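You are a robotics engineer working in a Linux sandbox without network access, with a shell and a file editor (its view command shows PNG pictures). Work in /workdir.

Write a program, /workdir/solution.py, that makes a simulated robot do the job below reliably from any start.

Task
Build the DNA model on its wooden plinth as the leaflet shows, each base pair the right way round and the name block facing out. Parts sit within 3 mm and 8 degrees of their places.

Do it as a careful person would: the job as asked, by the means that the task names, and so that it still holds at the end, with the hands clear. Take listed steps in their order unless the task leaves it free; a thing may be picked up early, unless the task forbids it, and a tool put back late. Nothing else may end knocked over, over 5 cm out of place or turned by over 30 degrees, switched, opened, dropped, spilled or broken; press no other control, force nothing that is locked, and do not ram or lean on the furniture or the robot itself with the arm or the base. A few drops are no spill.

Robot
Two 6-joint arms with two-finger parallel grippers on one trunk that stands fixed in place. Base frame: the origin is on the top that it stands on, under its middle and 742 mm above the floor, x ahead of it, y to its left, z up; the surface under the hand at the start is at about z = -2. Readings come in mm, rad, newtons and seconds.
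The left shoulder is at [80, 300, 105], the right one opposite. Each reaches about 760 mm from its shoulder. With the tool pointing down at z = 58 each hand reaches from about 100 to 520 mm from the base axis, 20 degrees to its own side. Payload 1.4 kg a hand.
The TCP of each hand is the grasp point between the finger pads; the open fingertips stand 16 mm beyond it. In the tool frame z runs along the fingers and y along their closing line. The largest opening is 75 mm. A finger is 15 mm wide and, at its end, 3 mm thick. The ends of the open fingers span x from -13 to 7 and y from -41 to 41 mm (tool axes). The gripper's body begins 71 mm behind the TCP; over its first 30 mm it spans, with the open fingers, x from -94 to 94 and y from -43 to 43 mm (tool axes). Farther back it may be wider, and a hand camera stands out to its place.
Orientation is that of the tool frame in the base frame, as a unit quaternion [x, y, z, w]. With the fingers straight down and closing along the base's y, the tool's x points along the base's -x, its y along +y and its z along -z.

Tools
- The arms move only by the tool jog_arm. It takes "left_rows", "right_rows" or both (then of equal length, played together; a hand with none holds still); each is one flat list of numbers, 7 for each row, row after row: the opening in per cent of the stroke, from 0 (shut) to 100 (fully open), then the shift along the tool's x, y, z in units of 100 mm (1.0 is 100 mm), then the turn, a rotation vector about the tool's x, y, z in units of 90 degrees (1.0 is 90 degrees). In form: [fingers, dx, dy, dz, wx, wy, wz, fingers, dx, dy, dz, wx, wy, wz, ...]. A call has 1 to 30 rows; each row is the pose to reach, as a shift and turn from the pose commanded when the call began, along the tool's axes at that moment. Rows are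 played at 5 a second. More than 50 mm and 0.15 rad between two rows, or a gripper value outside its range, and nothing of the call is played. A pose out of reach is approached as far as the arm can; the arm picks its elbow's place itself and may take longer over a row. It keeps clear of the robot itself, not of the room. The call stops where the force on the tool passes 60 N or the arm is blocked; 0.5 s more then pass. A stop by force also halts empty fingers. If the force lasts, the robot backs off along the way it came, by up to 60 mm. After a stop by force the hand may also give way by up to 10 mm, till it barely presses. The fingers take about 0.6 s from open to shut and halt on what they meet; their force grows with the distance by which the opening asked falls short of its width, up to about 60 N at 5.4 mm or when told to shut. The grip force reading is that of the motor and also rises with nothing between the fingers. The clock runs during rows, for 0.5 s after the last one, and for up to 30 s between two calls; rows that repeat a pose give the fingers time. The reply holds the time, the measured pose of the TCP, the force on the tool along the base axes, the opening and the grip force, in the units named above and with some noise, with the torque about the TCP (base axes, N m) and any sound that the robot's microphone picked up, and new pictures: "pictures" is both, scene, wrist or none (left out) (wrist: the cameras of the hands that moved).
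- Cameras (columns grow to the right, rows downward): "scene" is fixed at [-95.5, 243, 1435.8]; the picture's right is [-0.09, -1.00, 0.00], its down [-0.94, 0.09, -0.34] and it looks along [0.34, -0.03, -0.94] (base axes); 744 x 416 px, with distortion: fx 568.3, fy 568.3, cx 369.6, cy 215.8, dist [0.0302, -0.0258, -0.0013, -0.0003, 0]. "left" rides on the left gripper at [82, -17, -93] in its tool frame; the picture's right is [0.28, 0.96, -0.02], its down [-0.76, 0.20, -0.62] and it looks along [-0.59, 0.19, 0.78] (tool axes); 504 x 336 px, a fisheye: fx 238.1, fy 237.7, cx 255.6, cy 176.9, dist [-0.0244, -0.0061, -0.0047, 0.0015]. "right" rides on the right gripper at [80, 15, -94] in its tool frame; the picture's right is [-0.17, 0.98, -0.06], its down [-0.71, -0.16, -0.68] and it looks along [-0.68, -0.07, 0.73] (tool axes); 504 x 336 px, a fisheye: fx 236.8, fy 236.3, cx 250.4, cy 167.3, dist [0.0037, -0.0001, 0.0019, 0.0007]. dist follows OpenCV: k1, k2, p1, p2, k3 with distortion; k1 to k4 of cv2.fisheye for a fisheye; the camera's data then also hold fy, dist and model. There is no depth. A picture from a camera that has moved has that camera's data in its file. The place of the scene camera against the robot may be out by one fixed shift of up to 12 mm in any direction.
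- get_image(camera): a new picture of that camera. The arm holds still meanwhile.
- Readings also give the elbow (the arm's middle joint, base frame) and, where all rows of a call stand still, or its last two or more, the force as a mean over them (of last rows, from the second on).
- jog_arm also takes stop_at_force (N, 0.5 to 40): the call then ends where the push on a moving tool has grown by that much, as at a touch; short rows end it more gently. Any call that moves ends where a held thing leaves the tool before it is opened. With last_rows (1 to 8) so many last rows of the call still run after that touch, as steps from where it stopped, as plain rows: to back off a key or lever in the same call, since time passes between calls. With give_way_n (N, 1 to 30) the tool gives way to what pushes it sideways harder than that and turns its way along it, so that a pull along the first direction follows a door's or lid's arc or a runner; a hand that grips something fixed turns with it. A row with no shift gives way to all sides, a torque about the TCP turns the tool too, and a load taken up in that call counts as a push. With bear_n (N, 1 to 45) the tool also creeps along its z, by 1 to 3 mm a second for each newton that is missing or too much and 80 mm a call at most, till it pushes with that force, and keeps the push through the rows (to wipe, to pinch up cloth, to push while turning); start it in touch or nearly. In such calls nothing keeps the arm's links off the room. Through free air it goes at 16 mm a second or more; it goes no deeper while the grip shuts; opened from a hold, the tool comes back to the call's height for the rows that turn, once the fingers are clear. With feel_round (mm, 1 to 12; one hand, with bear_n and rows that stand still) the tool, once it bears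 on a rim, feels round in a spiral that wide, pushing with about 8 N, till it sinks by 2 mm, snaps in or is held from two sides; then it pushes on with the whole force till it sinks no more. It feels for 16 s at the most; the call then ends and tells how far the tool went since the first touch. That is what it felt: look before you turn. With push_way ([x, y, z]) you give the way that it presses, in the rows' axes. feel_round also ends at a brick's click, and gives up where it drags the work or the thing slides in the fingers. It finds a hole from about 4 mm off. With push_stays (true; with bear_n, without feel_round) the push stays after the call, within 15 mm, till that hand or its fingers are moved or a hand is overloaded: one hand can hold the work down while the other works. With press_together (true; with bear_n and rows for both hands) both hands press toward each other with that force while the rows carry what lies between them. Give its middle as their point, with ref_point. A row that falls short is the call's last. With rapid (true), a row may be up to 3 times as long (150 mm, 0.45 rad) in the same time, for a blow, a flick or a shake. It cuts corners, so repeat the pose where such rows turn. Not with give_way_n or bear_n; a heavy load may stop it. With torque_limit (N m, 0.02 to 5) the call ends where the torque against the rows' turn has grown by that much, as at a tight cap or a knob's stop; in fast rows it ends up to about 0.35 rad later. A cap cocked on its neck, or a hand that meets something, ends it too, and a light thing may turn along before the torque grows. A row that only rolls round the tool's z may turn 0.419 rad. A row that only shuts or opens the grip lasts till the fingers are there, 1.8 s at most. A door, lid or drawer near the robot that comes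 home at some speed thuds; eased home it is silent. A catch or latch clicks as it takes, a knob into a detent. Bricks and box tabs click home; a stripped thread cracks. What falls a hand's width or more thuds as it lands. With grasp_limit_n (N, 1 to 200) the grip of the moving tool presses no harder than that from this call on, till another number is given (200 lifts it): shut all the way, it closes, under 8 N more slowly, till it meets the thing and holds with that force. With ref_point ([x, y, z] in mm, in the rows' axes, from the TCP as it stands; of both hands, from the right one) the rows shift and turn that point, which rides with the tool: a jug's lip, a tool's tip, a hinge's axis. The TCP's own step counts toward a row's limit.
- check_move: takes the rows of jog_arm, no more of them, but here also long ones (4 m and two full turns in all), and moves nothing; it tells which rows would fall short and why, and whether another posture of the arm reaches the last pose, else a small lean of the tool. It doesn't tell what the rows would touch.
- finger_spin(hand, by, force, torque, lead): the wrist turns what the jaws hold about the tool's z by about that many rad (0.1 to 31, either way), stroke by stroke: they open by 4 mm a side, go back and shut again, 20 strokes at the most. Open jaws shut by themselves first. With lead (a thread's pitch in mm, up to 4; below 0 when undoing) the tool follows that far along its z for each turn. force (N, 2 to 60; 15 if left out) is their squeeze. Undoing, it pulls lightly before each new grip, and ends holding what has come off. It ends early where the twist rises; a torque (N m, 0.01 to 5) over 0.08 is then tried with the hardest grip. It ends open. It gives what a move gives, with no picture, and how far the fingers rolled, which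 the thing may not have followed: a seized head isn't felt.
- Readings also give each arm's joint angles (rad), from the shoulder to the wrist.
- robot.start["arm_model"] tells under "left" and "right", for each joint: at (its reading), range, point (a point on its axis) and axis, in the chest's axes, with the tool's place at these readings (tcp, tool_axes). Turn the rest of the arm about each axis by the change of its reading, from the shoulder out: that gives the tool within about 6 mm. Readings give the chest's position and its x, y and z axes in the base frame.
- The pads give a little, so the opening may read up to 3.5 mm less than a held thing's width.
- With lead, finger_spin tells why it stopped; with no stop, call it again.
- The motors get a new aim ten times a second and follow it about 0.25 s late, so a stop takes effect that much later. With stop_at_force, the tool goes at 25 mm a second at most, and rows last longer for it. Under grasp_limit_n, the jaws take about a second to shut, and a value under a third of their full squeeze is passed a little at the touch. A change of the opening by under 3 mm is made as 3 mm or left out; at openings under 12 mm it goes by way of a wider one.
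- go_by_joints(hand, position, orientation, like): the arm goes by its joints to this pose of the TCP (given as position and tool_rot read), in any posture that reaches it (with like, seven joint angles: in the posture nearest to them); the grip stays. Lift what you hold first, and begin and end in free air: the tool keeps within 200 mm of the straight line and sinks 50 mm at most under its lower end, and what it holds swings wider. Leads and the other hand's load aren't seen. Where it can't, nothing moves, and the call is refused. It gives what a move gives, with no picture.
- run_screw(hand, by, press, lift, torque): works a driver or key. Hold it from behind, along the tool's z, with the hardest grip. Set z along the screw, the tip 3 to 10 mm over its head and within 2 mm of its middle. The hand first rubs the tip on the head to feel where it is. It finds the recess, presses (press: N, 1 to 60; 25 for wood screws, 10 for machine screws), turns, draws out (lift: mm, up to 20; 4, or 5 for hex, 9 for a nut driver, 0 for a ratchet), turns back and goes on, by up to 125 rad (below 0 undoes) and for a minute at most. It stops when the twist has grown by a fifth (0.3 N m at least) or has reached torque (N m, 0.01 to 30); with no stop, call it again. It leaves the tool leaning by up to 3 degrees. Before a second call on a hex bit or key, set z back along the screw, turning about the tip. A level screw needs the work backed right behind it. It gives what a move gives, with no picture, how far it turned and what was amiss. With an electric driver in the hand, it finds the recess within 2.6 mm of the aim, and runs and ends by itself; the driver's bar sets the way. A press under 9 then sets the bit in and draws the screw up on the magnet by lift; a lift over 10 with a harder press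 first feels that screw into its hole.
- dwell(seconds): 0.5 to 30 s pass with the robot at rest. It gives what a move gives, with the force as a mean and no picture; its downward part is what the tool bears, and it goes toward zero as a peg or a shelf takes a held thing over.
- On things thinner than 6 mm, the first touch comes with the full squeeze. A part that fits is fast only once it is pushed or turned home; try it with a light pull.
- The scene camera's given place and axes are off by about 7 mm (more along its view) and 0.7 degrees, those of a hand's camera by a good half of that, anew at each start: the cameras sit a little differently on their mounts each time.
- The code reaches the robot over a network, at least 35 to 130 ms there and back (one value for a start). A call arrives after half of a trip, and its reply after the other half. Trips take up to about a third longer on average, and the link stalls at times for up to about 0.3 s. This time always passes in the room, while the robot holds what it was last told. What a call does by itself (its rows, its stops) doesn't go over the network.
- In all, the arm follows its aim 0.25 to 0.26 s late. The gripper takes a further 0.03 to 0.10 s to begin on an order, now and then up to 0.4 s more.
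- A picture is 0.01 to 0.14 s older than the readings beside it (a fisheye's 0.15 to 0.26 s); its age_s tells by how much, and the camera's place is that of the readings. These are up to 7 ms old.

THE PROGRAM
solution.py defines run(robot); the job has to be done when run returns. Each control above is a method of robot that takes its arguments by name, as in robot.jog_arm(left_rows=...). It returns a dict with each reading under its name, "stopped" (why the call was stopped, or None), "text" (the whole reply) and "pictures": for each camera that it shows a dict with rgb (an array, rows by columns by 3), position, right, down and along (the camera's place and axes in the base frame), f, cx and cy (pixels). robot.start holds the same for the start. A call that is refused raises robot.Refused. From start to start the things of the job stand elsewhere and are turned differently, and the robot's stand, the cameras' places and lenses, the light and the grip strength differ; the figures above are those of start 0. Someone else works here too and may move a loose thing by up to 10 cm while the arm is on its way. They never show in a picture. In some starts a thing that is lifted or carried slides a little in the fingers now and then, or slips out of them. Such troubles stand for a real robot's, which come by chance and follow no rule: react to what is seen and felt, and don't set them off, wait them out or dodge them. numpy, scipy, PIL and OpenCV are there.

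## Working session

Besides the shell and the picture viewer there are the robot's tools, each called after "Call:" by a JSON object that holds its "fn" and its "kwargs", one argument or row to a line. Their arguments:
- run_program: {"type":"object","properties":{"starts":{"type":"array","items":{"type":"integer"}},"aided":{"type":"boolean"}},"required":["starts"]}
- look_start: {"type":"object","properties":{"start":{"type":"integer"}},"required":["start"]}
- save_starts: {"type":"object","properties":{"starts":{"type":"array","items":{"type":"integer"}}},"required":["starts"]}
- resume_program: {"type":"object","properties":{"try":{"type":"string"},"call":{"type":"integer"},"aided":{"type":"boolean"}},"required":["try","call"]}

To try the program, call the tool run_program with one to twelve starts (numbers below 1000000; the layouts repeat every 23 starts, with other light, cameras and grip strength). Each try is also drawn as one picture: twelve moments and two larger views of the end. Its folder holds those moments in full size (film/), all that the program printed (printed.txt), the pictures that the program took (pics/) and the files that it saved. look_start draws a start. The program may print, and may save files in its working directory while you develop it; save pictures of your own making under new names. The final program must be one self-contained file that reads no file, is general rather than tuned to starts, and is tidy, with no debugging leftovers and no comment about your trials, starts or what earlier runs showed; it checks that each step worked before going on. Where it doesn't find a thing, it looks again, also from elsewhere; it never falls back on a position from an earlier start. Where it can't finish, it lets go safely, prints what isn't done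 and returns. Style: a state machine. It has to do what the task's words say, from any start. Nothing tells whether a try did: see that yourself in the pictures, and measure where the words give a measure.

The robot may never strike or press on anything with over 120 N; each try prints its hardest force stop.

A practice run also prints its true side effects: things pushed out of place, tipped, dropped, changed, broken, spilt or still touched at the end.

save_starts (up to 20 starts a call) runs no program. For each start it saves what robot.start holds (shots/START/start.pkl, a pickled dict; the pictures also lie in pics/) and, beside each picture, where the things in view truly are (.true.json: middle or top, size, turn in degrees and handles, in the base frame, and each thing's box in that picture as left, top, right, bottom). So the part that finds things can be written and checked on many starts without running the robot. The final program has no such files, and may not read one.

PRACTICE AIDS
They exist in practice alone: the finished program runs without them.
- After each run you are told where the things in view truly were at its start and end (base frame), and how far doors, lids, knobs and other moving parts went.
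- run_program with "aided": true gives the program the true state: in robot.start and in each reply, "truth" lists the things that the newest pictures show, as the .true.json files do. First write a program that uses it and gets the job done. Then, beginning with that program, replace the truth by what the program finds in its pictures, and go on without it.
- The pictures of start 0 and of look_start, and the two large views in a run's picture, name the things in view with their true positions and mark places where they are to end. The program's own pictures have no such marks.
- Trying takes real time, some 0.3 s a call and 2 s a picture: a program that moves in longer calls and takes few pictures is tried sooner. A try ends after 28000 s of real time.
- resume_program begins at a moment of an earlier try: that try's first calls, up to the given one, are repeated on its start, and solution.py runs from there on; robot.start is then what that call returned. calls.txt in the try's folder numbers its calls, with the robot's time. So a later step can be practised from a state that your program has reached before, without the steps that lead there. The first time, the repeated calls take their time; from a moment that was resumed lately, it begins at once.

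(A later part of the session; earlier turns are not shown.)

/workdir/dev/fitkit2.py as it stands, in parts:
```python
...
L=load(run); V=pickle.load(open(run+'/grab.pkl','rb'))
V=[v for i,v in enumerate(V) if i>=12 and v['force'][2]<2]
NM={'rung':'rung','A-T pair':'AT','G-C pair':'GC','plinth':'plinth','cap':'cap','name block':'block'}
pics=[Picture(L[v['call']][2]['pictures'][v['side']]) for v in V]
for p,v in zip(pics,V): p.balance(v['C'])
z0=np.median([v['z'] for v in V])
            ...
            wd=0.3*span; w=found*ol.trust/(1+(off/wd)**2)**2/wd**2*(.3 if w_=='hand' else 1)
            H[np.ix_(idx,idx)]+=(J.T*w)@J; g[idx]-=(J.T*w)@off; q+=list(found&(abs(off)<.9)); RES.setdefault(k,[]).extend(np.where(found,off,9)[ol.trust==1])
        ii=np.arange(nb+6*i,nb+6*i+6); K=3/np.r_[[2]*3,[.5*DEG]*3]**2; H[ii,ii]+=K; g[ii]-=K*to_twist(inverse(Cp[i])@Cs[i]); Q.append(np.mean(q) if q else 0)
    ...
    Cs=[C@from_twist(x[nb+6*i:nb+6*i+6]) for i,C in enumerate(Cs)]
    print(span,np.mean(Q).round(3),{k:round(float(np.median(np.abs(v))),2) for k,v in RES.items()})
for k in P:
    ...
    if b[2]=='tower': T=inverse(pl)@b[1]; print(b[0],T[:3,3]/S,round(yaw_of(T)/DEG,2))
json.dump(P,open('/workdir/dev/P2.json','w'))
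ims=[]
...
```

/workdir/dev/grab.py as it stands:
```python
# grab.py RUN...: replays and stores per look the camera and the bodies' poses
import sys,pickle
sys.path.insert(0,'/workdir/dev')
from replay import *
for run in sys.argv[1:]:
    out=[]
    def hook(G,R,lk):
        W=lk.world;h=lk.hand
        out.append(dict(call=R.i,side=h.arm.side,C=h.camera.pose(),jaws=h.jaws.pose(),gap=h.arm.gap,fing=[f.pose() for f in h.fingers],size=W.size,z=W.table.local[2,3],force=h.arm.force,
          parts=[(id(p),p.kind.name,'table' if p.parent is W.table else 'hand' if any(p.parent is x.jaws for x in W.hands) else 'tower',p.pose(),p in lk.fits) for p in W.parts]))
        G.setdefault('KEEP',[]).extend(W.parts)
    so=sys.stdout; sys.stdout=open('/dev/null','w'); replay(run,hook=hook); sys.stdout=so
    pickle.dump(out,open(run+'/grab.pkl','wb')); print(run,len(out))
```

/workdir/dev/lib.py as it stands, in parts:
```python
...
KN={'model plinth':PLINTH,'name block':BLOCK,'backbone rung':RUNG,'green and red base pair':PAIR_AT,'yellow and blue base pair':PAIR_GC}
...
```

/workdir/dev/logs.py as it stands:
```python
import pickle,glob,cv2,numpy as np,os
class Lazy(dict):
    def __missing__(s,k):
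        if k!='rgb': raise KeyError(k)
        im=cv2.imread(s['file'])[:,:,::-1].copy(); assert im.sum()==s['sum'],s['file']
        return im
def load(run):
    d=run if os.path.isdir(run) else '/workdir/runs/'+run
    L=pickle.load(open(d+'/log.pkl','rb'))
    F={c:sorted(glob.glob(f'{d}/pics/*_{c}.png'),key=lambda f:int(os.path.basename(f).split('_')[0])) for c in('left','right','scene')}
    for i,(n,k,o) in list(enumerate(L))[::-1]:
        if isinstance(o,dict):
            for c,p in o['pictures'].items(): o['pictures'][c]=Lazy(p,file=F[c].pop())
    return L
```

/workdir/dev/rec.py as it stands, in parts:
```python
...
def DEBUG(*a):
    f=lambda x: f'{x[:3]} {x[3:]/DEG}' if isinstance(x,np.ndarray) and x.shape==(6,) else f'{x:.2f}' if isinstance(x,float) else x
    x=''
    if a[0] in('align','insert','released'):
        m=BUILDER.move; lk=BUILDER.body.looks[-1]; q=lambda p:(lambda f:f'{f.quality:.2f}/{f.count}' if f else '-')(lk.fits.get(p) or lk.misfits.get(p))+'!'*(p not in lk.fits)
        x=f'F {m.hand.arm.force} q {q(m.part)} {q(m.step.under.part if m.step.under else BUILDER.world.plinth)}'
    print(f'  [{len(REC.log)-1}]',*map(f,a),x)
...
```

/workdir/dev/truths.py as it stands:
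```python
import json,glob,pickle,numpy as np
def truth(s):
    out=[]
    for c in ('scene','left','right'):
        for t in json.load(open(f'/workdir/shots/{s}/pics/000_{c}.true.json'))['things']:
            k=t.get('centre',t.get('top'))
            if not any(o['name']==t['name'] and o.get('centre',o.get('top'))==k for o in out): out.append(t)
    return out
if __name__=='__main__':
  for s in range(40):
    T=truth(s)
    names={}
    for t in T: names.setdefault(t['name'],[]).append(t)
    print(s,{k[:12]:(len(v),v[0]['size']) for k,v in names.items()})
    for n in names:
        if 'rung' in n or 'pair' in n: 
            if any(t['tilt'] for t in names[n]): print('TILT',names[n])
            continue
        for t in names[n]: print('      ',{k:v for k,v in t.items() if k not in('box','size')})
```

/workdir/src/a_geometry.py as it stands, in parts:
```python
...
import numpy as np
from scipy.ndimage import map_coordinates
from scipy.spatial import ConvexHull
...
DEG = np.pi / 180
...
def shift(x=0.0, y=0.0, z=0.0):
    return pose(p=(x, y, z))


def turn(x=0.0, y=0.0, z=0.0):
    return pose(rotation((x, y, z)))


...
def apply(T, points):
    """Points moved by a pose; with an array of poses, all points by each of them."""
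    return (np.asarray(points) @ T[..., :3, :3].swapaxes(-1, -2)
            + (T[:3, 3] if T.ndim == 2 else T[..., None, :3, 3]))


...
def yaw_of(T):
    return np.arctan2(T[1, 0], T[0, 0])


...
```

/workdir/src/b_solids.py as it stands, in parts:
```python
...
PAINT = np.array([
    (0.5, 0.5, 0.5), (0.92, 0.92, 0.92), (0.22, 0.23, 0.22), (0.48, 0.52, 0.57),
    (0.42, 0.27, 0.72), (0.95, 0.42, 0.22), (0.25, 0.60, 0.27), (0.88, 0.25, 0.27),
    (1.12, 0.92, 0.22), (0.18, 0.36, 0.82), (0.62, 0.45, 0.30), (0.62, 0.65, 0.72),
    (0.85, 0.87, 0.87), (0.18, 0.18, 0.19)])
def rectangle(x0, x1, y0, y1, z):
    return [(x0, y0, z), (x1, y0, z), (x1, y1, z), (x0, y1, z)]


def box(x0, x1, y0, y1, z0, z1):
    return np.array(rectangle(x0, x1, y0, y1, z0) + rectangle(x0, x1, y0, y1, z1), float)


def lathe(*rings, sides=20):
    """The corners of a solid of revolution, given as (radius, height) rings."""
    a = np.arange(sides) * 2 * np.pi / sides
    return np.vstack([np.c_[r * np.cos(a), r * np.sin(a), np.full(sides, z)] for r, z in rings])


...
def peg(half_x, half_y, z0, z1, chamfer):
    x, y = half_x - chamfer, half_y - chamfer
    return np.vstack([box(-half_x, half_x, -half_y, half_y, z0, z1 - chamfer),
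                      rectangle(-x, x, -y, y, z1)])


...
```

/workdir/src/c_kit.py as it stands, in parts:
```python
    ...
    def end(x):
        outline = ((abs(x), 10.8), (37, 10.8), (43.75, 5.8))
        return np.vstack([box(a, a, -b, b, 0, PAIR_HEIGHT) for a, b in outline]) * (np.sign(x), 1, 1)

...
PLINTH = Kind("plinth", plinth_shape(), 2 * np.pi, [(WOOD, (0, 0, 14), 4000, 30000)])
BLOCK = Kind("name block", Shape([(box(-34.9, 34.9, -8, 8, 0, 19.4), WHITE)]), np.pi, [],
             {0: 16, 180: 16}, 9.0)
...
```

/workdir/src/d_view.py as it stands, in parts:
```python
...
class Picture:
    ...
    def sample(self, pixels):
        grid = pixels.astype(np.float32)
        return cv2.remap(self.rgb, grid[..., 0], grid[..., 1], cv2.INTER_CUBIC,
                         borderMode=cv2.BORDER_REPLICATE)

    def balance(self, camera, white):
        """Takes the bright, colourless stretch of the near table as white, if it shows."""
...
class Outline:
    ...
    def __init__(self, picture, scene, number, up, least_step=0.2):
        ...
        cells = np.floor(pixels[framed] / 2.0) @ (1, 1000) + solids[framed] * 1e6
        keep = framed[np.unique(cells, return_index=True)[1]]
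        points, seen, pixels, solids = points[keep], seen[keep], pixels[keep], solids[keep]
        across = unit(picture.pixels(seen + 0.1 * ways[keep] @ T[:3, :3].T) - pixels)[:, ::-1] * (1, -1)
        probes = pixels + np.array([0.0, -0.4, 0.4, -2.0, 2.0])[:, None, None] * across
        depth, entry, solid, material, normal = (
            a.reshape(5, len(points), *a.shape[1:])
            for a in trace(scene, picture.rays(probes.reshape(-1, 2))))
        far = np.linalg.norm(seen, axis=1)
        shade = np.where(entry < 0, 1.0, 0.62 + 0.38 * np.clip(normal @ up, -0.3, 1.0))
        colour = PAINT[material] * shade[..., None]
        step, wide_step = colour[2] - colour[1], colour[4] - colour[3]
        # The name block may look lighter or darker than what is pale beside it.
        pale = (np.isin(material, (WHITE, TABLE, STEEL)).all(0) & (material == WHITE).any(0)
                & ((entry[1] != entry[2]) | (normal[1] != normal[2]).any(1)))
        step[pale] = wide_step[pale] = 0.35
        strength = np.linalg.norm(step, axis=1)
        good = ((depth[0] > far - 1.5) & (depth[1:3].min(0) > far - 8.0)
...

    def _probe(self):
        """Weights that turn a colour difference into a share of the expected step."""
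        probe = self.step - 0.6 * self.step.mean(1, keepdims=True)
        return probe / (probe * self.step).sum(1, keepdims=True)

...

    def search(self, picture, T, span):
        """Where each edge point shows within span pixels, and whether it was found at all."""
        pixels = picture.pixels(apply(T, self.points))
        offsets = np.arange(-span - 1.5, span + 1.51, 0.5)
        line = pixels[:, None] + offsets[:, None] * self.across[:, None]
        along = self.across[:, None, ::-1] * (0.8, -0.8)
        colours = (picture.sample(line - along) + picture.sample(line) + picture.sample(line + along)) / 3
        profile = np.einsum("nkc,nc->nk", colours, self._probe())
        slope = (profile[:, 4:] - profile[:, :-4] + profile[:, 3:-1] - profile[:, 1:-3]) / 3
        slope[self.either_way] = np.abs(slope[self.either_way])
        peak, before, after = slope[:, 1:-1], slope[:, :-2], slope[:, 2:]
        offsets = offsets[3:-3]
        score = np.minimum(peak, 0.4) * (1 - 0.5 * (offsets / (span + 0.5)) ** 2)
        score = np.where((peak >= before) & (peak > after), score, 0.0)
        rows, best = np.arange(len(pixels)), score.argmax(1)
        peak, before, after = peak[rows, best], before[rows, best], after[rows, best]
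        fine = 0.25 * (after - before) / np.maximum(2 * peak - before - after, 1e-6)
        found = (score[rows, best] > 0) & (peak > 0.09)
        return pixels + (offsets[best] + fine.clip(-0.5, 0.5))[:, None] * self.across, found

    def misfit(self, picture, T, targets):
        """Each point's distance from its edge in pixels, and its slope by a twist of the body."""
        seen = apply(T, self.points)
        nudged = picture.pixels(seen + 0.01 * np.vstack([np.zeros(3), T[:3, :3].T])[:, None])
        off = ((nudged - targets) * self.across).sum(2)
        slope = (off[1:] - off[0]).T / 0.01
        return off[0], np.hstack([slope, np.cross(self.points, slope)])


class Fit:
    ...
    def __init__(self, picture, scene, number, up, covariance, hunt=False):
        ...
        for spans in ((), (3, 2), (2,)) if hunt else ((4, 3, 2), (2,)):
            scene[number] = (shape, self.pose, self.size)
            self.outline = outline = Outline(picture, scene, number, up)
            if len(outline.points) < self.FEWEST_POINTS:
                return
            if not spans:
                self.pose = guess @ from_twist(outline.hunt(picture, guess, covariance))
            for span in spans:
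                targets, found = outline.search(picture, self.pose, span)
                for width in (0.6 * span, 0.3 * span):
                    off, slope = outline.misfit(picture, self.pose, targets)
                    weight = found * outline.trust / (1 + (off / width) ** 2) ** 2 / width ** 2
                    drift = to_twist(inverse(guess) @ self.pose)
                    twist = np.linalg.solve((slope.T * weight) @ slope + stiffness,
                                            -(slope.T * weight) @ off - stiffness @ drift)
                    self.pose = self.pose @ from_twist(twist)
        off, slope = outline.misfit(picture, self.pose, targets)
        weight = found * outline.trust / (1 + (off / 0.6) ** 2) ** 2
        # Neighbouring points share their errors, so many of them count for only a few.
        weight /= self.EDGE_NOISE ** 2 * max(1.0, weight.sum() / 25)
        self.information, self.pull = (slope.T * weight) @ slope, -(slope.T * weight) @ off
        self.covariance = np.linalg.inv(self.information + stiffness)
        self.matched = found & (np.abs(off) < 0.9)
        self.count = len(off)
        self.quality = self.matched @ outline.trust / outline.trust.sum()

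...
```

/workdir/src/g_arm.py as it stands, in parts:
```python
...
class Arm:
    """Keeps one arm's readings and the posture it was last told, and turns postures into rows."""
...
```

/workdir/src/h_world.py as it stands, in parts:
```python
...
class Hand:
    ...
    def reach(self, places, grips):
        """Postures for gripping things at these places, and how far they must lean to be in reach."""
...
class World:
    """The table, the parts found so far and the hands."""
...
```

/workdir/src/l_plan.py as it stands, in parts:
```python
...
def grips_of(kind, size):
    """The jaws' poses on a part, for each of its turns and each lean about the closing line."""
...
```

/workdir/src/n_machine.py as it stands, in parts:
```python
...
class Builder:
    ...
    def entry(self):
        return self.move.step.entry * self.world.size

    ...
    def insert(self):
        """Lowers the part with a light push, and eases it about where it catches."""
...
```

View /workdir/view/a.png

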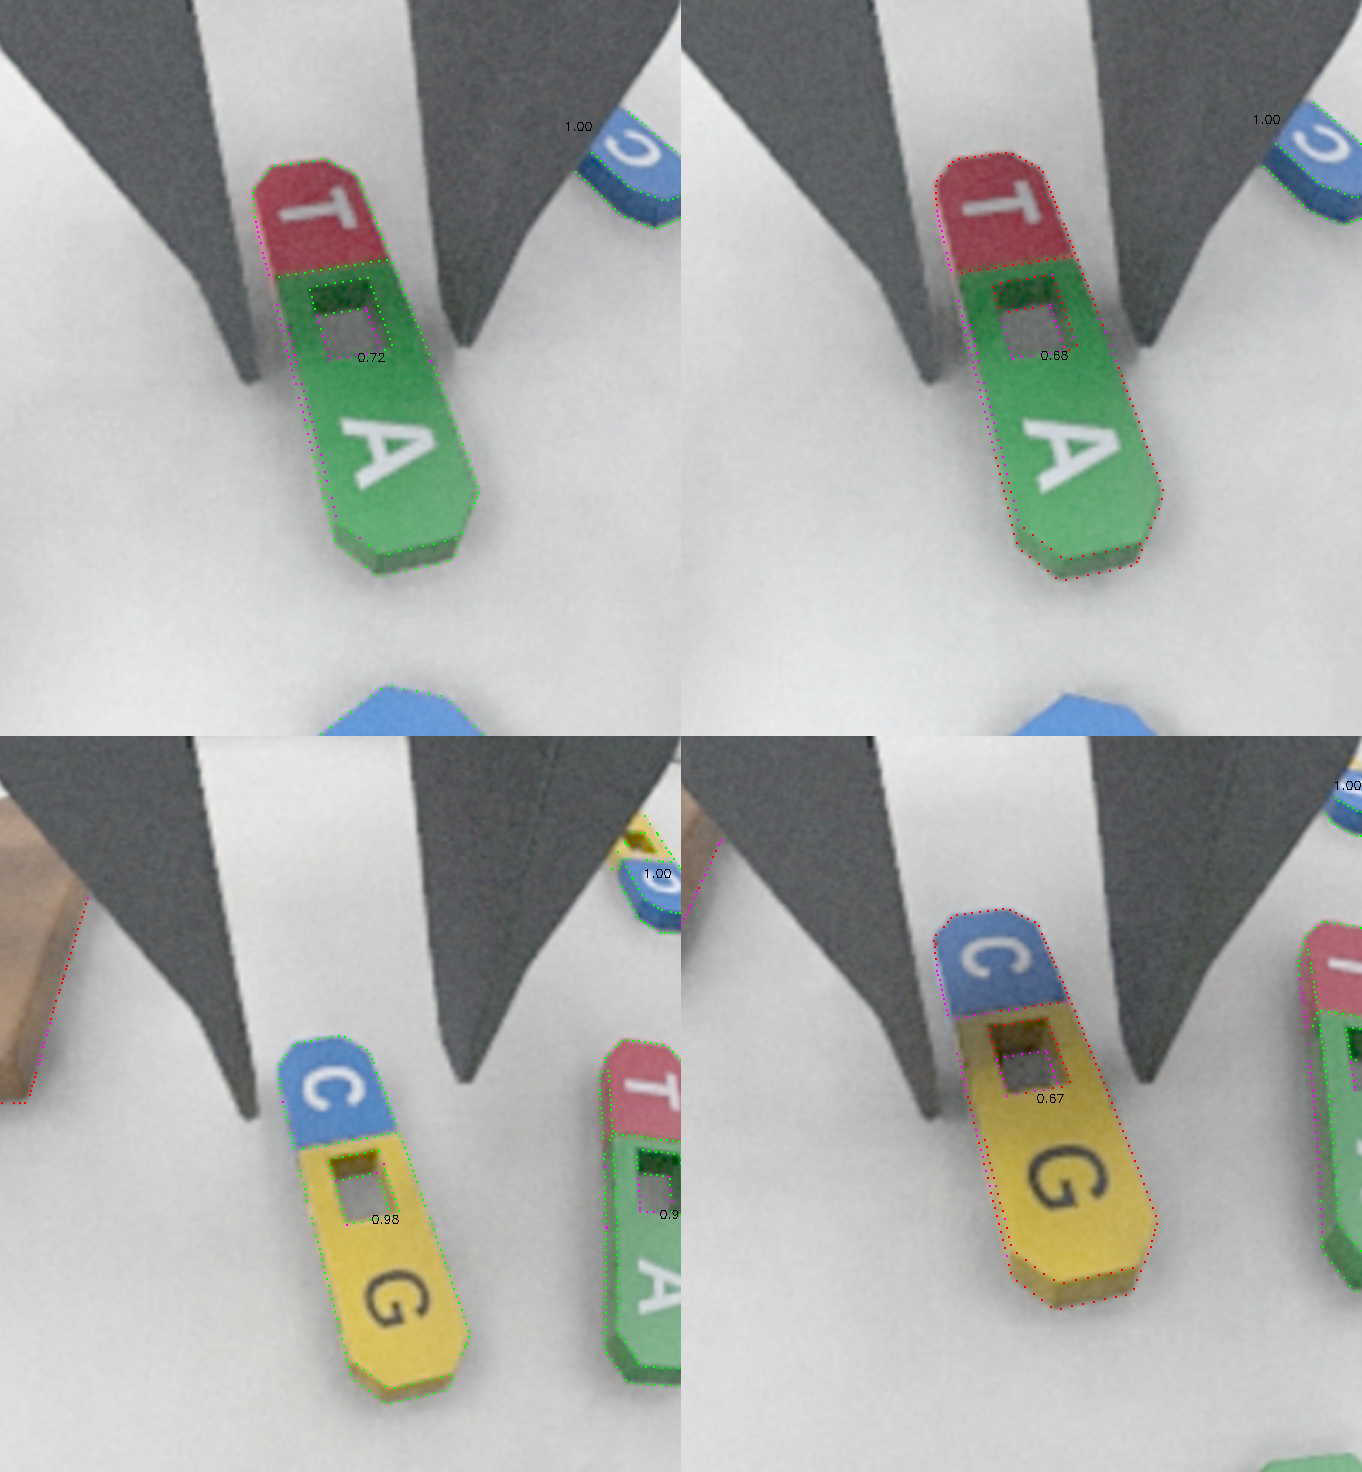

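```bash
cd /workdir && cat dev/cad.py; cat dev/P2.json; (time python dev/grab.py /workdir/runs/011_start6 ) 2>&1 | tail -4 & (python dev/grab.py /workdir/runs/011_start10); wait; ls runs/009_start0; python - <<'E'
import sys; sys.path.insert(0,'dev')
from truths import truth
for s in (0,6,10):
    for t in truth(s):
        if 'plinth' in t['name'] or 'block' in t['name']: print(s,t['name'],t['size'])
E
```

```text
import sys,json,os
for f in ('a_geometry','b_solids','d_view'): exec(open(f'/workdir/src/{f}.py').read())
P0=dict(
 rung=dict(hr=14,hh=9,px=8,py=4.5,pz=26,ch=1.3,aw=3.5,a0=3,a1=9,R=56,bz=7.5,br=7.5,ox=51,oy=16,oz=16.5,orr=5.2,rr=3,ex=50.5,ey=23,ez=22,sx=54.3,sy=-9.5,sz=4.5,ac=.8),
 pair=dict(L=44,W=11,H=8.8,cx=8,cy=6,hx=8.6,hy=5.2,sp=12),
 plinth=dict(a=70,h=22,dr=30,dh=26,hr=16,hh=45,pz=53,px=8,py=4.5,fy=-49,fx=36,fw=9,ft=3.5,fh=28,ang=126,bev=1.2,dr2=27,dh0=25,bev0=1.5),
 block=dict(a=35,b=8,h=20),
 cap=dict(r=13,h0=14,r1=12,h1=19,r2=8,h=23),
 finger=dict(n0=2,m0=2,f0=-6,g0=-6,t0=3,z1=-14,n1=2,m1=2,f1=-26,g1=-26,t1=7.5,z2=-51,n2=2,m2=2,f2=-52,g2=-52,t2=23,i1=0,i2=1))
def parts(kind,p):
    g=type('g',(),p)
    if kind=='rung':
        S=[(lathe((g.hr,0),(g.hr,g.hh)),GREY),(peg(g.px,g.py,g.hh,g.pz,g.ch),GREY)];B=[]
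        for T in (turn(),turn(z=np.pi)):
            b=np.array([g.R,0,g.bz]);o=np.array([g.ox,g.oy,g.oz])
            S+=[(apply(T,box(12,g.R,-g.aw,g.aw,g.a0,g.a1)),GREY)]+[(apply(T,rod(u,v,g.rr)),PURPLE) for u,v in((b,o),(o,(g.ex,g.ey,g.ez)),(b,(g.sx,g.sy,g.sz)))]
            B+=[(apply(T,b),g.br,PURPLE),(apply(T,o),g.orr,ORANGE)]
        return S,B
    if kind in('AT','GC'):
        c1,c2=(GREEN,RED) if kind=='AT' else (YELLOW,BLUE)
        end=lambda x0,s:np.array([(s*x,y*t,z) for x,y in((x0,g.W),(g.L-g.cx,g.W),(g.L,g.W-g.cy)) for t in(1,-1) for z in(0,g.H)])
        return [(end(g.hx,1),c1),(box(-g.hx,g.hx,g.hy,g.W,0,g.H),c1),(box(-g.hx,g.hx,-g.W,-g.hy,0,g.H),c1),(box(-g.sp,-g.hx,-g.W,g.W,0,g.H),c1),(end(g.sp,-1),c2)],[]
    if kind=='plinth':
        X,Y=g.fx+g.ft,g.fw+g.ft
        S=[(np.vstack([peg(g.a,g.a,g.bev0,g.h,g.bev),rectangle(g.bev0-g.a,g.a-g.bev0,g.bev0-g.a,g.a-g.bev0,0)]),WOOD),(lathe((g.dr,g.h),(g.dr,g.dh0),(g.hr,g.dh),sides=32),STEEL),(lathe((g.hr,g.dh),(g.hr,g.hh)),STEEL),(apply(turn(z=g.ang*DEG),peg(g.px,g.py,g.hh,g.pz,1.3)),STEEL)]
        S+=[(box(*b,g.h,g.fh)+(0,g.fy,0),STEEL) for b in((-X,X,g.fw,Y),(-X,X,-Y,-g.fw),(g.fx,X,-g.fw,g.fw),(-X,-g.fx,-g.fw,g.fw))]
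        return S,[]
    if kind=='block': return [(box(-g.a,g.a,-g.b,g.b,0,g.h),WHITE)],[]
    if kind=='cap': return [(lathe((g.r,0),(g.r,g.h0),(g.r1,g.h1),(g.r2,g.h)),BLACK)],[]
    if kind in('finger','fingerm'):
        ring=lambda z,n,m,f,gg,i,t:[(n,i,z),(f,i,z),(m,t,z),(gg,t,z)]
        r0,r1,r2=ring(16,g.n0,g.m0,g.f0,g.g0,0,g.t0),ring(g.z1,g.n1,g.m1,g.f1,g.g1,g.i1,g.t1),ring(g.z2,g.n2,g.m2,g.f2,g.g2,g.i2,g.t2)
        m=np.array([1,1 if kind=='finger' else -1,1])
        return [(np.array(r0+r1,float)*m,FINGER),(np.array(r1+r2,float)*m,FINGER),(box(-60,5,-1,27,-75,-47)*m,UNKNOWN),(box(-94,8,-45,28,-100,-59)*m,UNKNOWN)],[]
PK=lambda k:'pair' if k in('AT','GC') else 'finger' if k=='fingerm' else k
KINDS=['rung','AT','GC','plinth','block','cap','finger','fingerm']
def shapes(P): return {k:Shape(*parts(k,P[PK(k)])) for k in KINDS}

import pickle,time
from scipy.spatial.transform import Rotation as Rot
from scipy.spatial import cKDTree
np.set_printoptions(precision=2,suppress=True,linewidth=200)
def dshape(kind,p,names):
    def flat(p):
        S,B=parts(kind,p); return np.vstack([s[0] for s in S]),np.array([b[0] for b in B]).reshape(-1,3),np.array([b[1] for b in B])
    f0=flat(p); D=[[],[],[]]
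    for n in names:
        f1=flat({**p,n:p[n]+1e-3})
        for d,a,b in zip(D,f0,f1): d.append((b-a)/1e-3)
    return [np.array(d) for d in D]
def dpoints(sh,D,ol,size):
    if not hasattr(sh,'tree'): sh.tree=cKDTree(np.c_[sh.edge_points,sh.edge_solid*100.])
    P=ol.points/size; out=np.zeros((len(D[0]),len(P),3))
    fl=ol.solids<sh.solid_count
    k=sh.tree.query(np.c_[P[fl],ol.solids[fl]*100.])[1]
    out[:,fl]=D[0][:,sh.edge_ends[k,0]]*(1-sh.edge_share[k])+D[0][:,sh.edge_ends[k,1]]*sh.edge_share[k]
    s=ol.solids[~fl]
    if len(s): out[:,~fl]=D[1][:,s-sh.solid_count]+D[2][:,s-sh.solid_count,None]*((P[~fl]-sh.centres[s])/sh.radii[s,None])
    return out*size
def toolpose(o,c): return pose(Rot.from_quat(o[c+'_tool_rot']).as_matrix(),o[c+'_position'])
def overlay(pic,scene,up,sc=2,only=None):
    im=cv2.resize((np.sqrt(pic.rgb[:,:,::-1].clip(0,9))*220).clip(0,255).astype(np.uint8),None,fx=sc,fy=sc,interpolation=cv2.INTER_CUBIC)
    for n in (range(len(scene)) if only is None else only):
        ol=Outline(pic,scene,n,up)
        for u in pic.pixels(apply(scene[n][1],ol.points)): 
            x,y=((u+.5)*sc).astype(int); im[y-1:y+1,x-1:x+1]=(0,0,255)
    return im
def load_P():
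    P={k:dict(v) for k,v in P0.items()}
    if os.path.exists('/workdir/dev/P.json'):
        for k,v in json.load(open('/workdir/dev/P.json')).items(): P[k].update({a:b for a,b in v.items() if a in P[k]})
    return P
def classify(pic):
    hsv=cv2.cvtColor(cv2.GaussianBlur(pic.rgb,(0,0),0.7),cv2.COLOR_RGB2HSV); h,s,v=hsv[...,0],hsv[...,1],hsv[...,2]
    L=np.where(v>0.55,TABLE,np.where(v>0.27,GREY,BLACK))
    sat=(s>0.33)&(s*v>0.1)
    for m,a,b in((RED,340,361),(RED,0,6),(ORANGE,6,22),(WOOD,22,38),(YELLOW,38,70),(GREEN,90,170),(BLUE,205,238),(PURPLE,245,295)): L[sat&(h>=a)&(h<b)]=m
    return L
KN={'model plinth':'plinth','name block':'block','backbone rung':'rung','green and red base pair':'AT','yellow and blue base pair':'GC'}
def Ad(T):
    R,p=T[:3,:3],T[:3,3]; A=np.zeros((6,6)); A[:3,:3]=A[3:,3:]=R; A[:3,3:]=np.cross(p,R.T).T; return A
{"rung": {"hr": 14.967261037498357, "hh": 9.524360867109253, "px": 7.93705325953188, "py": 5.007599101482409, "pz": 25.78571497223768, "ch": 1.8542996896755168, "aw": 3.8948016851464486, "a0": 2.0261143399235704, "a1": 7.672309500794563, "R": 55.043150423402594, "bz": 9.519148944982607, "br": 8.107801482972727, "ox": 52.63356191796426, "oy": 16.0371494942554, "oz": 18.456063072366522, "orr": 5.648094679427865, "rr": 3.5196280007225993, "ex": 50.09800347091868, "ey": 22.77757967638523, "ez": 22.201901421931016, "sx": 54.17122928464022, "sy": -9.950907233343079, "sz": 3.8967469296659734, "ac": 0.8}, "pair": {"L": 43.75876556764275, "W": 10.767096261208833, "H": 8.077356007833256, "cx": 6.794736923794437, "cy": 4.9543416467356876, "hx": 8.333881606891632, "hy": 5.383505683443914, "sp": 11.964083099816643}, "plinth": {"a": 69.61289452599281, "h": 21.230545982854505, "dr": 29.140333911544058, "dh": 29.085100569898856, "hr": 15.29283822180856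, "hh": 46.159206250117364, "pz": 52.37857122156893, "px": 8.18808271804347, "py": 4.965874353872918, "fy": -53.080656972531706, "fx": 36.00589928021684, "fw": 8.676566843582004, "ft": 3.6225490433352734, "fh": 26.564104776974506, "ang": 123.98664092228083, "bev": 2.193605575779742, "dr2": 27.0, "dh0": 26.603864604318407, "bev0": 4.564092383704082}, "block": {"a": 34.829634774036805, "b": 7.973717452919266, "h": 18.70905338317065}, "cap": {"r": 14.599588279890158, "h0": 15.735073574284524, "r1": 11.867450274725792, "h1": 20.48198321990689, "r2": 5.934479816487594, "h": 23.563580049822345}, "finger": {"n0": 6.234412975618986, "m0": 6.46930164209719, "f0": -5.372665031174112, "g0": -5.376822179434348, "t0": 2.711648339613656, "z1": -10.70535048456318, "n1": 5.01755702871572, "m1": 6.338507210392068, "f1": -28.874001681090384, "g1": -28.88370104902023, "t1": 7.581615160378265, "z2": -47.49156664468568, "n2": 7.858873300033554, "m2": 6.312275755954377, "f2": -62.480766587997074, "g2": -62.09413055576489, "t2": 22.951992297115172, "i1": 0.7908859151570371, "i2": 3.3970397597582638}}/workdir/runs/011_start10 198

real	1m43.671s
user	1m42.125s
sys	0m0.776s
calls.txt
film
film.png
grab.pkl
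log.pkl
pics
printed.txt
solution.py
0 model plinth [138.0, 138.0, 52.0]
0 name block [69.0, 16.0, 20.0]
6 model plinth [143.0, 143.0, 54.0]
6 name block [71.0, 16.0, 20.0]
10 model plinth [140.0, 140.0, 53.0]
10 name block [70.0, 16.0, 20.0]
```

```bash
cd /workdir && sed -n 14,40p runs/011_start10/trace.txt | cut -c1-160; SC=2.6 CROP=1 COLS=3 python dev/replay.py 011_start10 -p 9 12 30 33 36 41
```

```text
  [22] direct cost 4.04 ideal 0.84 
[22] t=53 MOVE right name block [ 535. -496.   -5.] -> name block w 16.0 lean -20
  [30] align [-1.28  0.13 10.75] [-0.28 -0.23 -0.35] F [1.3 0.  1. ] q 0.85/115 0.67/559!
  [31] align [-1.32  0.44  7.45] [-0.15  0.04 -0.01] F [ 0.9 -0.3 -0.2] q 0.77/87 0.67/509!
  [32] align [ 0.21 -0.35  6.09] [-0.09 -0.09  0.2 ] F [-0.2  0.4 -0.7] q 0.83/116 0.68/553!
  [34] insert -3.00 [ 2.21 -0.3  -1.13] [ 0.36 -0.2  -0.47] F [-0.3  0.   0.5] q 0.74/74 0.57/516!
  [36] released [ 0.1  -0.06 -0.63] [-0.06  0.36 -0.41] F [-1.4 -0.8 -2.5] q 0.94/86 0.71/546
  [36] direct cost 1.18 ideal 0.02 
[36] t=81 MOVE right rung [343.  11.  -6.] -> rung 1 w 16.0 lean -5
  [42] align [-0.31  0.42 12.31] [ 0.19 -0.15 -0.2 ] F [ 2.2  0.1 -0.5] q 0.84/302 0.83/481
  [44] insert -3.00 [ 0.03  0.4  -0.01] [ 0.16  0.14 -0.12] F [-0.3  0.4  1.8] q 0.91/272 0.79/481
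  [46] released [0.1  0.16 0.2 ] [-0.    0.05  0.23] F [-1.3 -1.2 -1. ] q 0.94/298 0.89/451
  [46] direct cost 1.71 ideal 1.13 
[46] t=108 MOVE right A-T pair [ 448. -264.   -6.] -> base pair 1 w 21.6 lean -5
  [52] align [ 0.14 -2.05 18.49] [-0.73  0.09 -0.06] F [ 0.9  0.8 -0.1] q 0.73/180 0.86/96
  [53] align [ 0.34  0.11 18.5 ] [-0.04 -0.21 -0.07] F [ 0.2  0.2 -0.2] q 0.76/184 0.80/108
  [55] insert 6.47 [-0.71  0.07  7.2 ] [ 0.53 -0.07  0.4 ] F [ 1.   0.  -0.3] q 0.76/184 0.80/108
  [56] insert 0.20 [-0.41 -0.22  0.92] [ 0.53 -0.07  0.4 ] F [ 0.5 -0.7 -0.1] q 0.76/184 0.80/108
  [57] insert -3.00 [-0.69  0.41 -0.26] [0.39 0.06 0.31] F [ 0.1 -0.1  0.5] q 0.69/130 0.72/114
  [59] released [-0.29  0.31  0.01] [0.03 0.35 0.1 ] F [-0.7 -0.5 -1.1] q 0.91/158 0.86/128
  [59] direct cost 1.00 ideal 0.01 
[59] t=135 MOVE right rung [168. -81.  -6.] -> rung 2 w 16.0 lean 0
  [65] align [-0.62  0.57 11.59] [-0.19 -0.15 -0.53] F [ 0.2 -0.1  0.6] q 0.86/288 0.88/94
  [67] insert -3.00 [ 0.32 -0.05 -0.03] [0.08 0.31 0.06] F [1.4 1.  3.7] q 0.91/286 0.93/110
  [69] released [ 0.24 -0.11  0.04] [-0.06 -0.03  0.06] F [-1.6 -0.1 -1. ] q 0.94/304 0.89/113
[69] t=158 MOVE right G-C pair [ 214. -282.   -6.] -> [240.   0.] w 21.6 lean 15
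  [77] direct cost 1.87 ideal 1.20 
```

View /workdir/view/a.png

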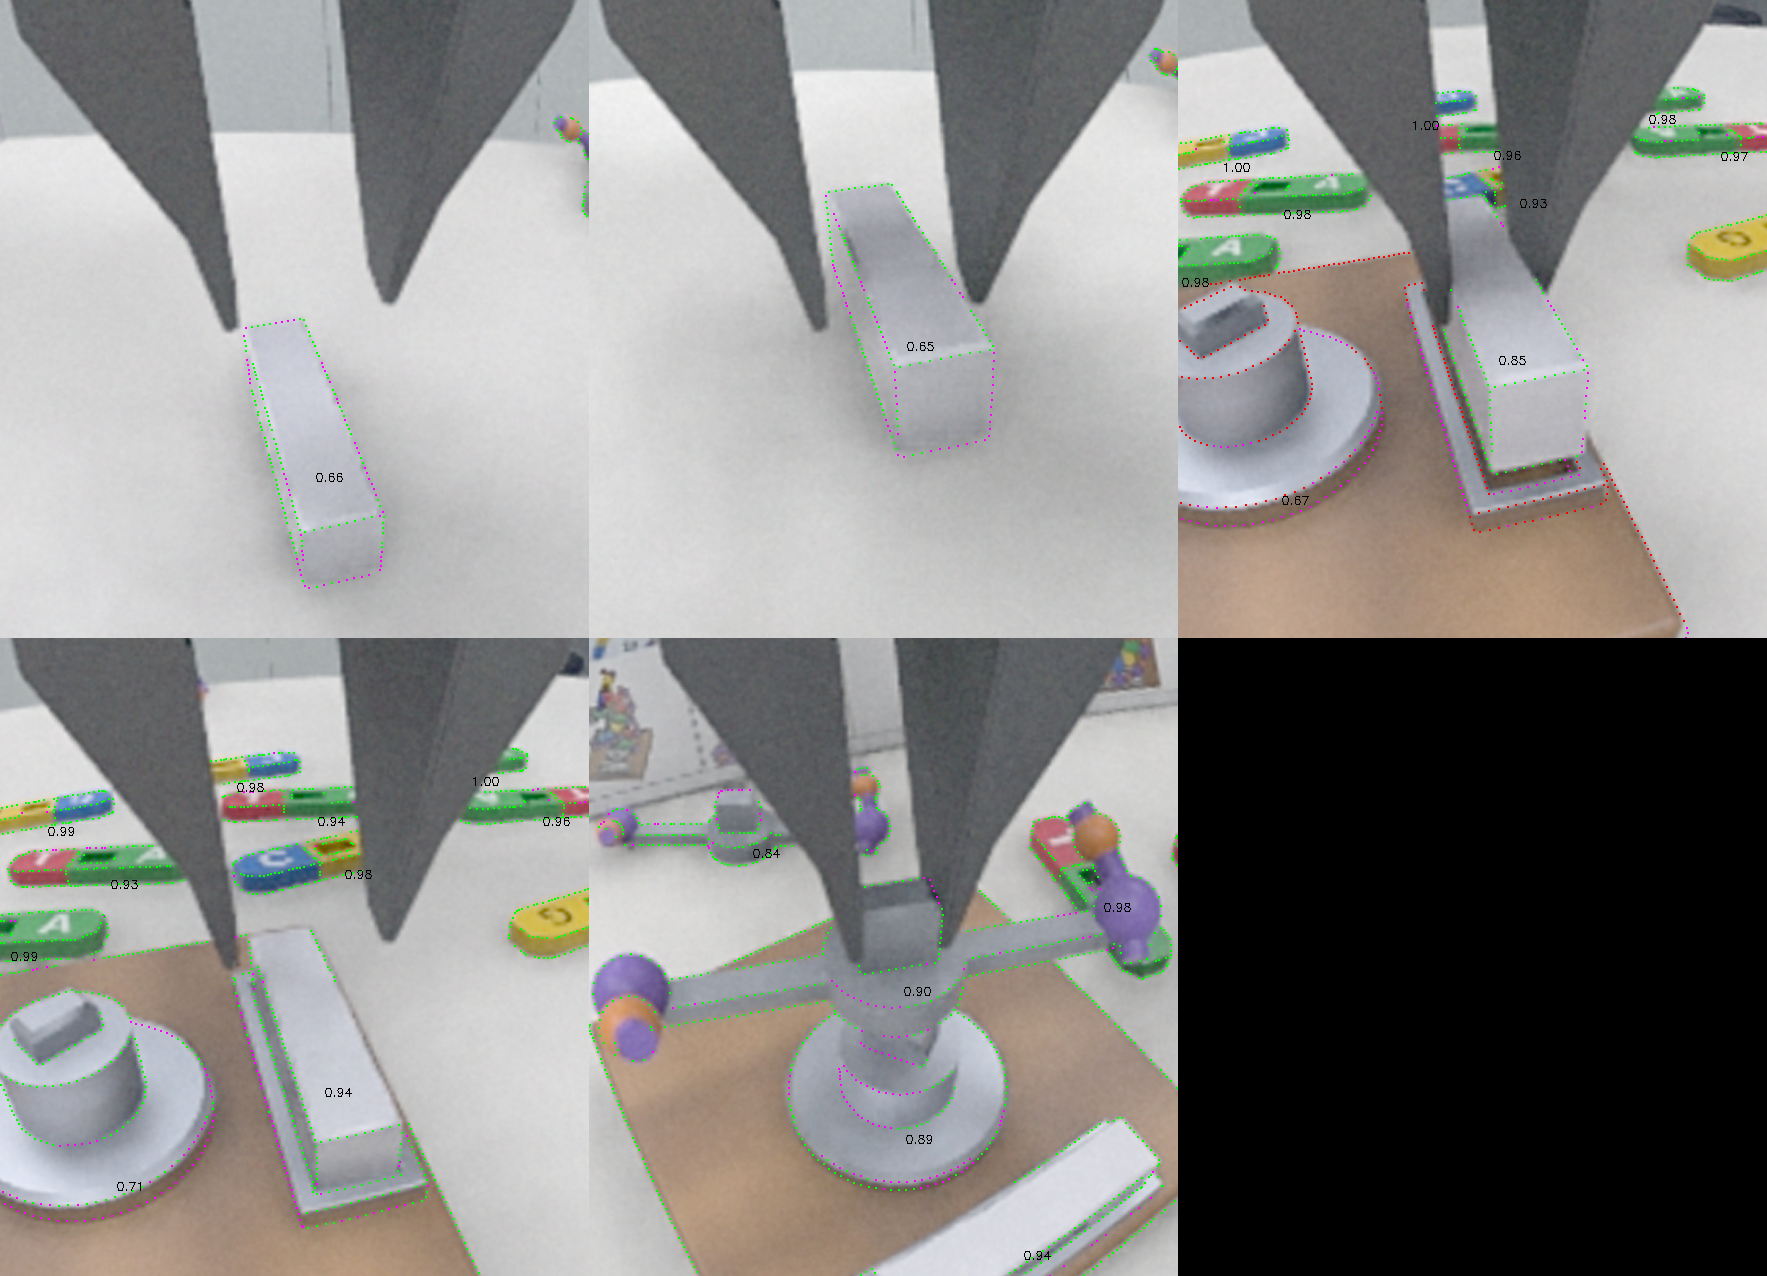

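```bash
cd /workdir && grep -n "MOVE" runs/011_start6/trace.txt | head -4; python - <<'E'
import re
p='src/d_view.py'; s=open(p).read()
a=s.index('        far = np.linalg.norm(seen, axis=1)\n'); b=s.index('    def _probe(self):')
s=s[:a]+'''        far, upward = np.linalg.norm(seen, axis=1), normal @ up
        # The upright faces of the plinth's steel fittings mirror its wood.
        material[(material == STEEL) & (upward < 0.3)] = WOOD
        shade = np.where(entry < 0, 1.0, 0.62 + 0.38 * upward.clip(-0.3))
        colour = PAINT[material] * shade[..., None]
        step, wide_step = colour[2] - colour[1], colour[4] - colour[3]
        # Of two pale faces either may look lighter; only grey plastic is never lighter than the table.
        pale = (np.isin(material, (WHITE, TABLE, STEEL, GREY)).all(0)
                & ((entry[1] != entry[2]) | ((normal[1] * normal[2]).sum(1) < 0.8)))
        either_way = pale & (material == WHITE).any(0)
        step[either_way] = wide_step[either_way] = 0.35
        good = ((depth[0] > far - 1.5) & (depth[1:3].min(0) > far - 8.0)
                & ((entry[1:3] == number) & (solid[1:3] == solids)).any(0)
                & (material != UNKNOWN).all(0) & (material[1:3] == material[3:5]).all(0)
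                & (np.linalg.norm([step, wide_step], axis=2) > least_step).all(0))
        self.points, self.across, self.step = points[good] * size, across[good], wide_step[good]
        self.pale, self.either_way = pale[good], either_way[good]
        self.pixels_per_mm = picture.focal[0] / far[good]
        self.trust = np.select([pale, material[1] == material[2]], [0.4, 0.25], 1.0)[good]
        self.solids = solids[good]  # DEBUG

'''+s[b:]
a=s.index('    def search(self'); b=s.index('    def misfit(self')
s=s[:a]+'''    def search(self, picture, T, span):
        """Where each edge point shows within span pixels, and how clearly, from 0 to 1."""
        pixels = picture.pixels(apply(T, self.points))
        offsets = np.arange(-span - 3.5, span + 3.51, 0.5)
        line = pixels[:, None] + offsets[:, None] * self.across[:, None]
        stretch = np.where(self.pale, 2.0, 0.6) * self.pixels_per_mm
        along = self.across[:, None, ::-1] * (1, -1) * stretch.clip(0.8)[:, None, None]
        colours = np.mean([picture.sample(line + share * along) for share in np.linspace(-1, 1, 5)], axis=0)
        profile = np.einsum("nkc,nc->nk", colours, self._probe())
        slope = (profile[:, 4:] - profile[:, :-4] + profile[:, 3:-1] - profile[:, 1:-3]) / 3
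        slope[self.either_way] = np.abs(slope[self.either_way])
        # A faint edge stands out from the soft shadows around it by being sharp.
        slope[self.pale] = 2.5 * white_tophat(slope[self.pale], size=(1, 13))
        peak, before, after = slope[:, 5:-5], slope[:, 4:-6], slope[:, 6:-4]
        offsets = offsets[7:-7]
        score = np.minimum(peak, 0.4) * (1 - 0.5 * (offsets / (span + 0.5)) ** 2)
        score = np.where((peak >= before) & (peak > after), score, 0.0)
        rows, best = np.arange(len(pixels)), score.argmax(1)
        peak, before, after = peak[rows, best], before[rows, best], after[rows, best]
        fine = 0.25 * (after - before) / np.maximum(2 * peak - before - after, 1e-6)
        clarity = (score[rows, best] > 0) * (peak > 0.09) * np.minimum(peak / 0.2, 1.0)
        return pixels + (offsets[best] + fine.clip(-0.5, 0.5))[:, None] * self.across, clarity

'''+s[b:]
s=s.replace('targets, found = outline.search','targets, clarity = outline.search').replace('weight = found * outline.trust','weight = clarity * outline.trust')
s=s.replace('self.matched = found & (np.abs(off) < 0.9)','self.matched = (clarity > 0) & (np.abs(off) < 0.7 + 0.3 * outline.pixels_per_mm)')
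open(p,'w').write(s)
p='src/a_geometry.py'; s=open(p).read()
s=s.replace('import map_coordinates','import map_coordinates, white_tophat'); open(p,'w').write(s)

p='dev/cad.py'; s=open(p).read()
s=s.replace("sp=12),","sp=12,hc=1.5),")
a=s.index("        return [(end(g.hx,1),c1)"); b=s.index("    if kind=='plinth'")
s=s[:a]+'''        c=g.hc
        e=end(g.hx,1); e[[0,2],2]=c; e=np.vstack([e,[(g.hx+c,g.W,0),(g.hx+c,-g.W,0)]])
        wall=np.vstack([box(-g.hx-c,g.hx+c,g.hy,g.W,c,g.H),rectangle(-g.hx-c,g.hx+c,g.hy+c,g.W,0)])
        return [(e,c1),(wall,c1),(wall*(1,-1,1),c1),(np.vstack([box(-g.sp,-g.hx,-g.W,g.W,c,g.H),rectangle(-g.sp,-g.hx-c,-g.W,g.W,0)]),c1),(end(g.sp,-1),c2)],[]
'''+s[b:]
s=s.replace("(g.dr,g.dh0),(g.hr,g.dh),sides=32),STEEL),(lathe((g.hr,g.dh),(g.hr,g.hh)),STEEL),(apply(turn(z=g.ang*DEG),peg(g.px,g.py,g.hh,g.pz,1.3)),STEEL)]","(g.dr,g.dh0),(g.dr2,g.dh),sides=32),STEEL),(lathe((g.hr,g.dh),(g.hr,g.hh)),GREY),(apply(turn(z=g.ang*DEG),peg(g.px,g.py,g.hh,g.pz,1.6)),GREY)]")
open(p,'w').write(s)
import json
P=json.load(open('dev/P2.json')); P['block'].update(a=35,b=8,h=20); P['plinth'].update(dr=30,dr2=28.5,dh0=26.5,dh=28); json.dump(P,open('dev/P.json','w'))
p='dev/fitkit2.py'; s=open(p).read()
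s=s.replace("p.balance(v['C'])","p.balance(v['C'],np.full(3,170.))").replace("if i>=12 and v['force'][2]<2]","if i>=12 and v['force'][2]<2][:int(os.environ.get('N',70))]").replace("P2.json'","P_'+os.path.basename(run)+'.json'")
s=s.replace("q+=list(found&(abs(off)<.9))","q+=list((found>0)&(abs(off)<.9))").replace("np.where(found,off,9)[ol.trust==1]","np.where(found>0,off,9)[ol.trust>.3]")
s=s.replace("    print(span,np.mean","    if it in(0,6): print(span,np.mean")
open(p,'w').write(s)
E
cd dev; (python fitkit2.py /workdir/runs/011_start10 1.0 > /tmp/a.txt 2>&1 &  python fitkit2.py /workdir/runs/011_start6 1.019 >/tmp/b.txt 2>&1; wait; python fitkit2.py /workdir/runs/009_start0 0.986 > /tmp/c.txt 2>&1); cat /tmp/a.txt /tmp/b.txt /tmp/c.txt | tr -d "'" | grep -v "^AT \[\|^GC \["
```

```text
9:[8] t=26 MOVE left name block [ 431. -140.   -2.] -> name block w 16.2 lean -35
12:[16] t=47 MOVE left name block [ 432. -140.   -4.] -> name block w 16.3 lean -40
15:[23] t=60 MOVE left name block [ 431. -139.   -7.] -> name block w 16.3 lean -35
18:[35] t=90 MOVE left name block [201.  38.  -2.] -> name block w 16.3 lean 0
4 0.751 {rung: 0.34, GC: 0.21, block: 0.88, AT: 0.34, plinth: 0.54}
2 0.883 {rung: 0.15, GC: 0.1, block: 0.25, AT: 0.13, plinth: 0.17}
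rung {hr: 14.91, hh: 9.63, px: 7.91, py: 5.03, pz: 25.84, ch: 1.83, aw: 3.87, a0: 2.03, a1: 7.73, R: 55.04, bz: 9.59, br: 8.19, ox: 52.64, oy: 16.01, oz: 18.5, orr: 5.73, rr: 3.56, ex: 50.04, ey: 22.68, ez: 22.34, sx: 54.08, sy: -10.02, sz: 3.87, ac: 0.8}
pair {L: 43.81, W: 10.85, H: 8.13, cx: 6.86, cy: 4.95, hx: 8.34, hy: 5.31, sp: 12.02, hc: 0.05}
plinth {a: 69.54, h: 20.28, dr: 29.71, dh: 28.76, hr: 15.06, hh: 45.76, pz: 52.76, px: 7.93, py: 5.11, fy: -52.96, fx: 36.27, fw: 8.68, ft: 3.56, fh: 26.1, ang: 123.99, bev: 1.05, dr2: 28.03, dh0: 23.13, bev0: 4.51}
block {a: 35.1, b: 7.98, h: 18.71}
cap {r: 14.6, h0: 15.74, r1: 11.87, h1: 20.48, r2: 5.93, h: 23.56}
block [  0.37 -53.26  20.83] -0.5
rung [ 0.14  0.11 46.25] -19.58
rung [ 0.37  0.08 64.98] 16.41
4 0.8 {AT: 0.24, rung: 0.33, GC: 0.19, cap: 0.49, block: 0.8, plinth: 0.45}
2 0.887 {AT: 0.12, rung: 0.14, GC: 0.1, cap: 0.09, block: 0.45, plinth: 0.15}
rung {hr: 14.87, hh: 9.51, px: 7.78, py: 4.93, pz: 25.45, ch: 1.52, aw: 3.89, a0: 1.9, a1: 7.66, R: 54.88, bz: 9.55, br: 8.07, ox: 52.52, oy: 15.95, oz: 18.42, orr: 5.69, rr: 3.49, ex: 49.95, ey: 22.68, ez: 22.14, sx: 54.03, sy: -10.12, sz: 3.79, ac: 0.8}
pair {L: 43.62, W: 10.73, H: 8.15, cx: 6.73, cy: 4.9, hx: 8.14, hy: 5.19, sp: 11.94, hc: 0.42}
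plinth {a: 69.5, h: 20.54, dr: 29.73, dh: 28.82, hr: 15.08, hh: 45.76, pz: 52.58, px: 7.98, py: 5.15, fy: -52.96, fx: 35.59, fw: 8.32, ft: 4.16, fh: 26.24, ang: 124.35, bev: 1.66, dr2: 27.99, dh0: 23.01, bev0: 4.37}
block {a: 34.96, b: 7.99, h: 18.8}
cap {r: 14.65, h0: 15.41, r1: 11.88, h1: 20.36, r2: 6.15, h: 23.25}
block [ -0.08 -53.01  20.72] 0.37
rung [-0.3  -0.01 46.18] -20.33
4 0.854 {plinth: 0.31, rung: 0.28, AT: 0.23, GC: 0.19}
2 0.891 {plinth: 0.16, rung: 0.15, AT: 0.12, GC: 0.1}
rung {hr: 14.92, hh: 9.59, px: 7.95, py: 5.01, pz: 25.74, ch: 1.74, aw: 3.87, a0: 2.11, a1: 7.76, R: 55.04, bz: 9.58, br: 8.12, ox: 52.63, oy: 16.05, oz: 18.53, orr: 5.65, rr: 3.52, ex: 50.09, ey: 22.79, ez: 22.3, sx: 54.18, sy: -9.97, sz: 3.96, ac: 0.8}
pair {L: 43.76, W: 10.77, H: 8.1, cx: 6.83, cy: 4.93, hx: 8.25, hy: 5.32, sp: 11.95, hc: 0.34}
plinth {a: 69.55, h: 20.52, dr: 29.85, dh: 28.91, hr: 14.96, hh: 46.08, pz: 52.45, px: 7.93, py: 5.17, fy: -53.13, fx: 35.73, fw: 8.48, ft: 4.02, fh: 26.26, ang: 123.96, bev: 1.25, dr2: 28.13, dh0: 23.7, bev0: 4.44}
block {a: 35.0, b: 8.0, h: 20.0}
cap {r: 14.6, h0: 15.74, r1: 11.87, h1: 20.48, r2: 5.93, h: 23.56}
rung [-0.   -0.3  46.26] -20.6
rung [-0.06 -0.7  65.15] 15.54
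rung [ 0.08 -0.81 83.88] 51.73
```

```bash
cd /workdir && cat > /tmp/t.py <<'E'
exec(open('/workdir/dev/lib.py').read())
class R: start=pickle.load(open('/workdir/shots/3/start.pkl','rb'))
W=World([Arm(R,s) for s in('left','right')],R.start)
for s in range(40):
    o=[]
    for t in truth(s):
        k=KN.get(t['name'])
        if k in(None,PLINTH): continue
        c=t.get('centre',t.get('top')); T=shift(c[0],c[1],-3)@turn(z=t.get('yaw',t.get('turn',0))*DEG)
        m=min(h.reach(T,grips_of(k,1))[1].min() for h in W.hands)/DEG
        if m>0 or (k is BLOCK and s%23 in(3,4)): o.append((k.name,c[:2],round(yaw_of(T)/DEG),round(m)))
    if o: print(s,o)
print(t)
E
python /tmp/t.py
```

```text
3 [('name block', [619.0, -547.0], 108, 0)]
4 [('name block', [468.0, -459.0], 0, 0)]
26 [('name block', [619.0, -547.0], 108, 0)]
27 [('name block', [468.0, -459.0], 0, 0)]
{'name': 'green and red base pair', 'centre': [392.0, 25.0, 3.0], 'size': [94.0, 24.0, 9.0], 'yaw': -2.0, 'tilt': 0, 'foot_top_z': [-2.0, 7.0], 'box': [467, 224, 504, 258]}
```

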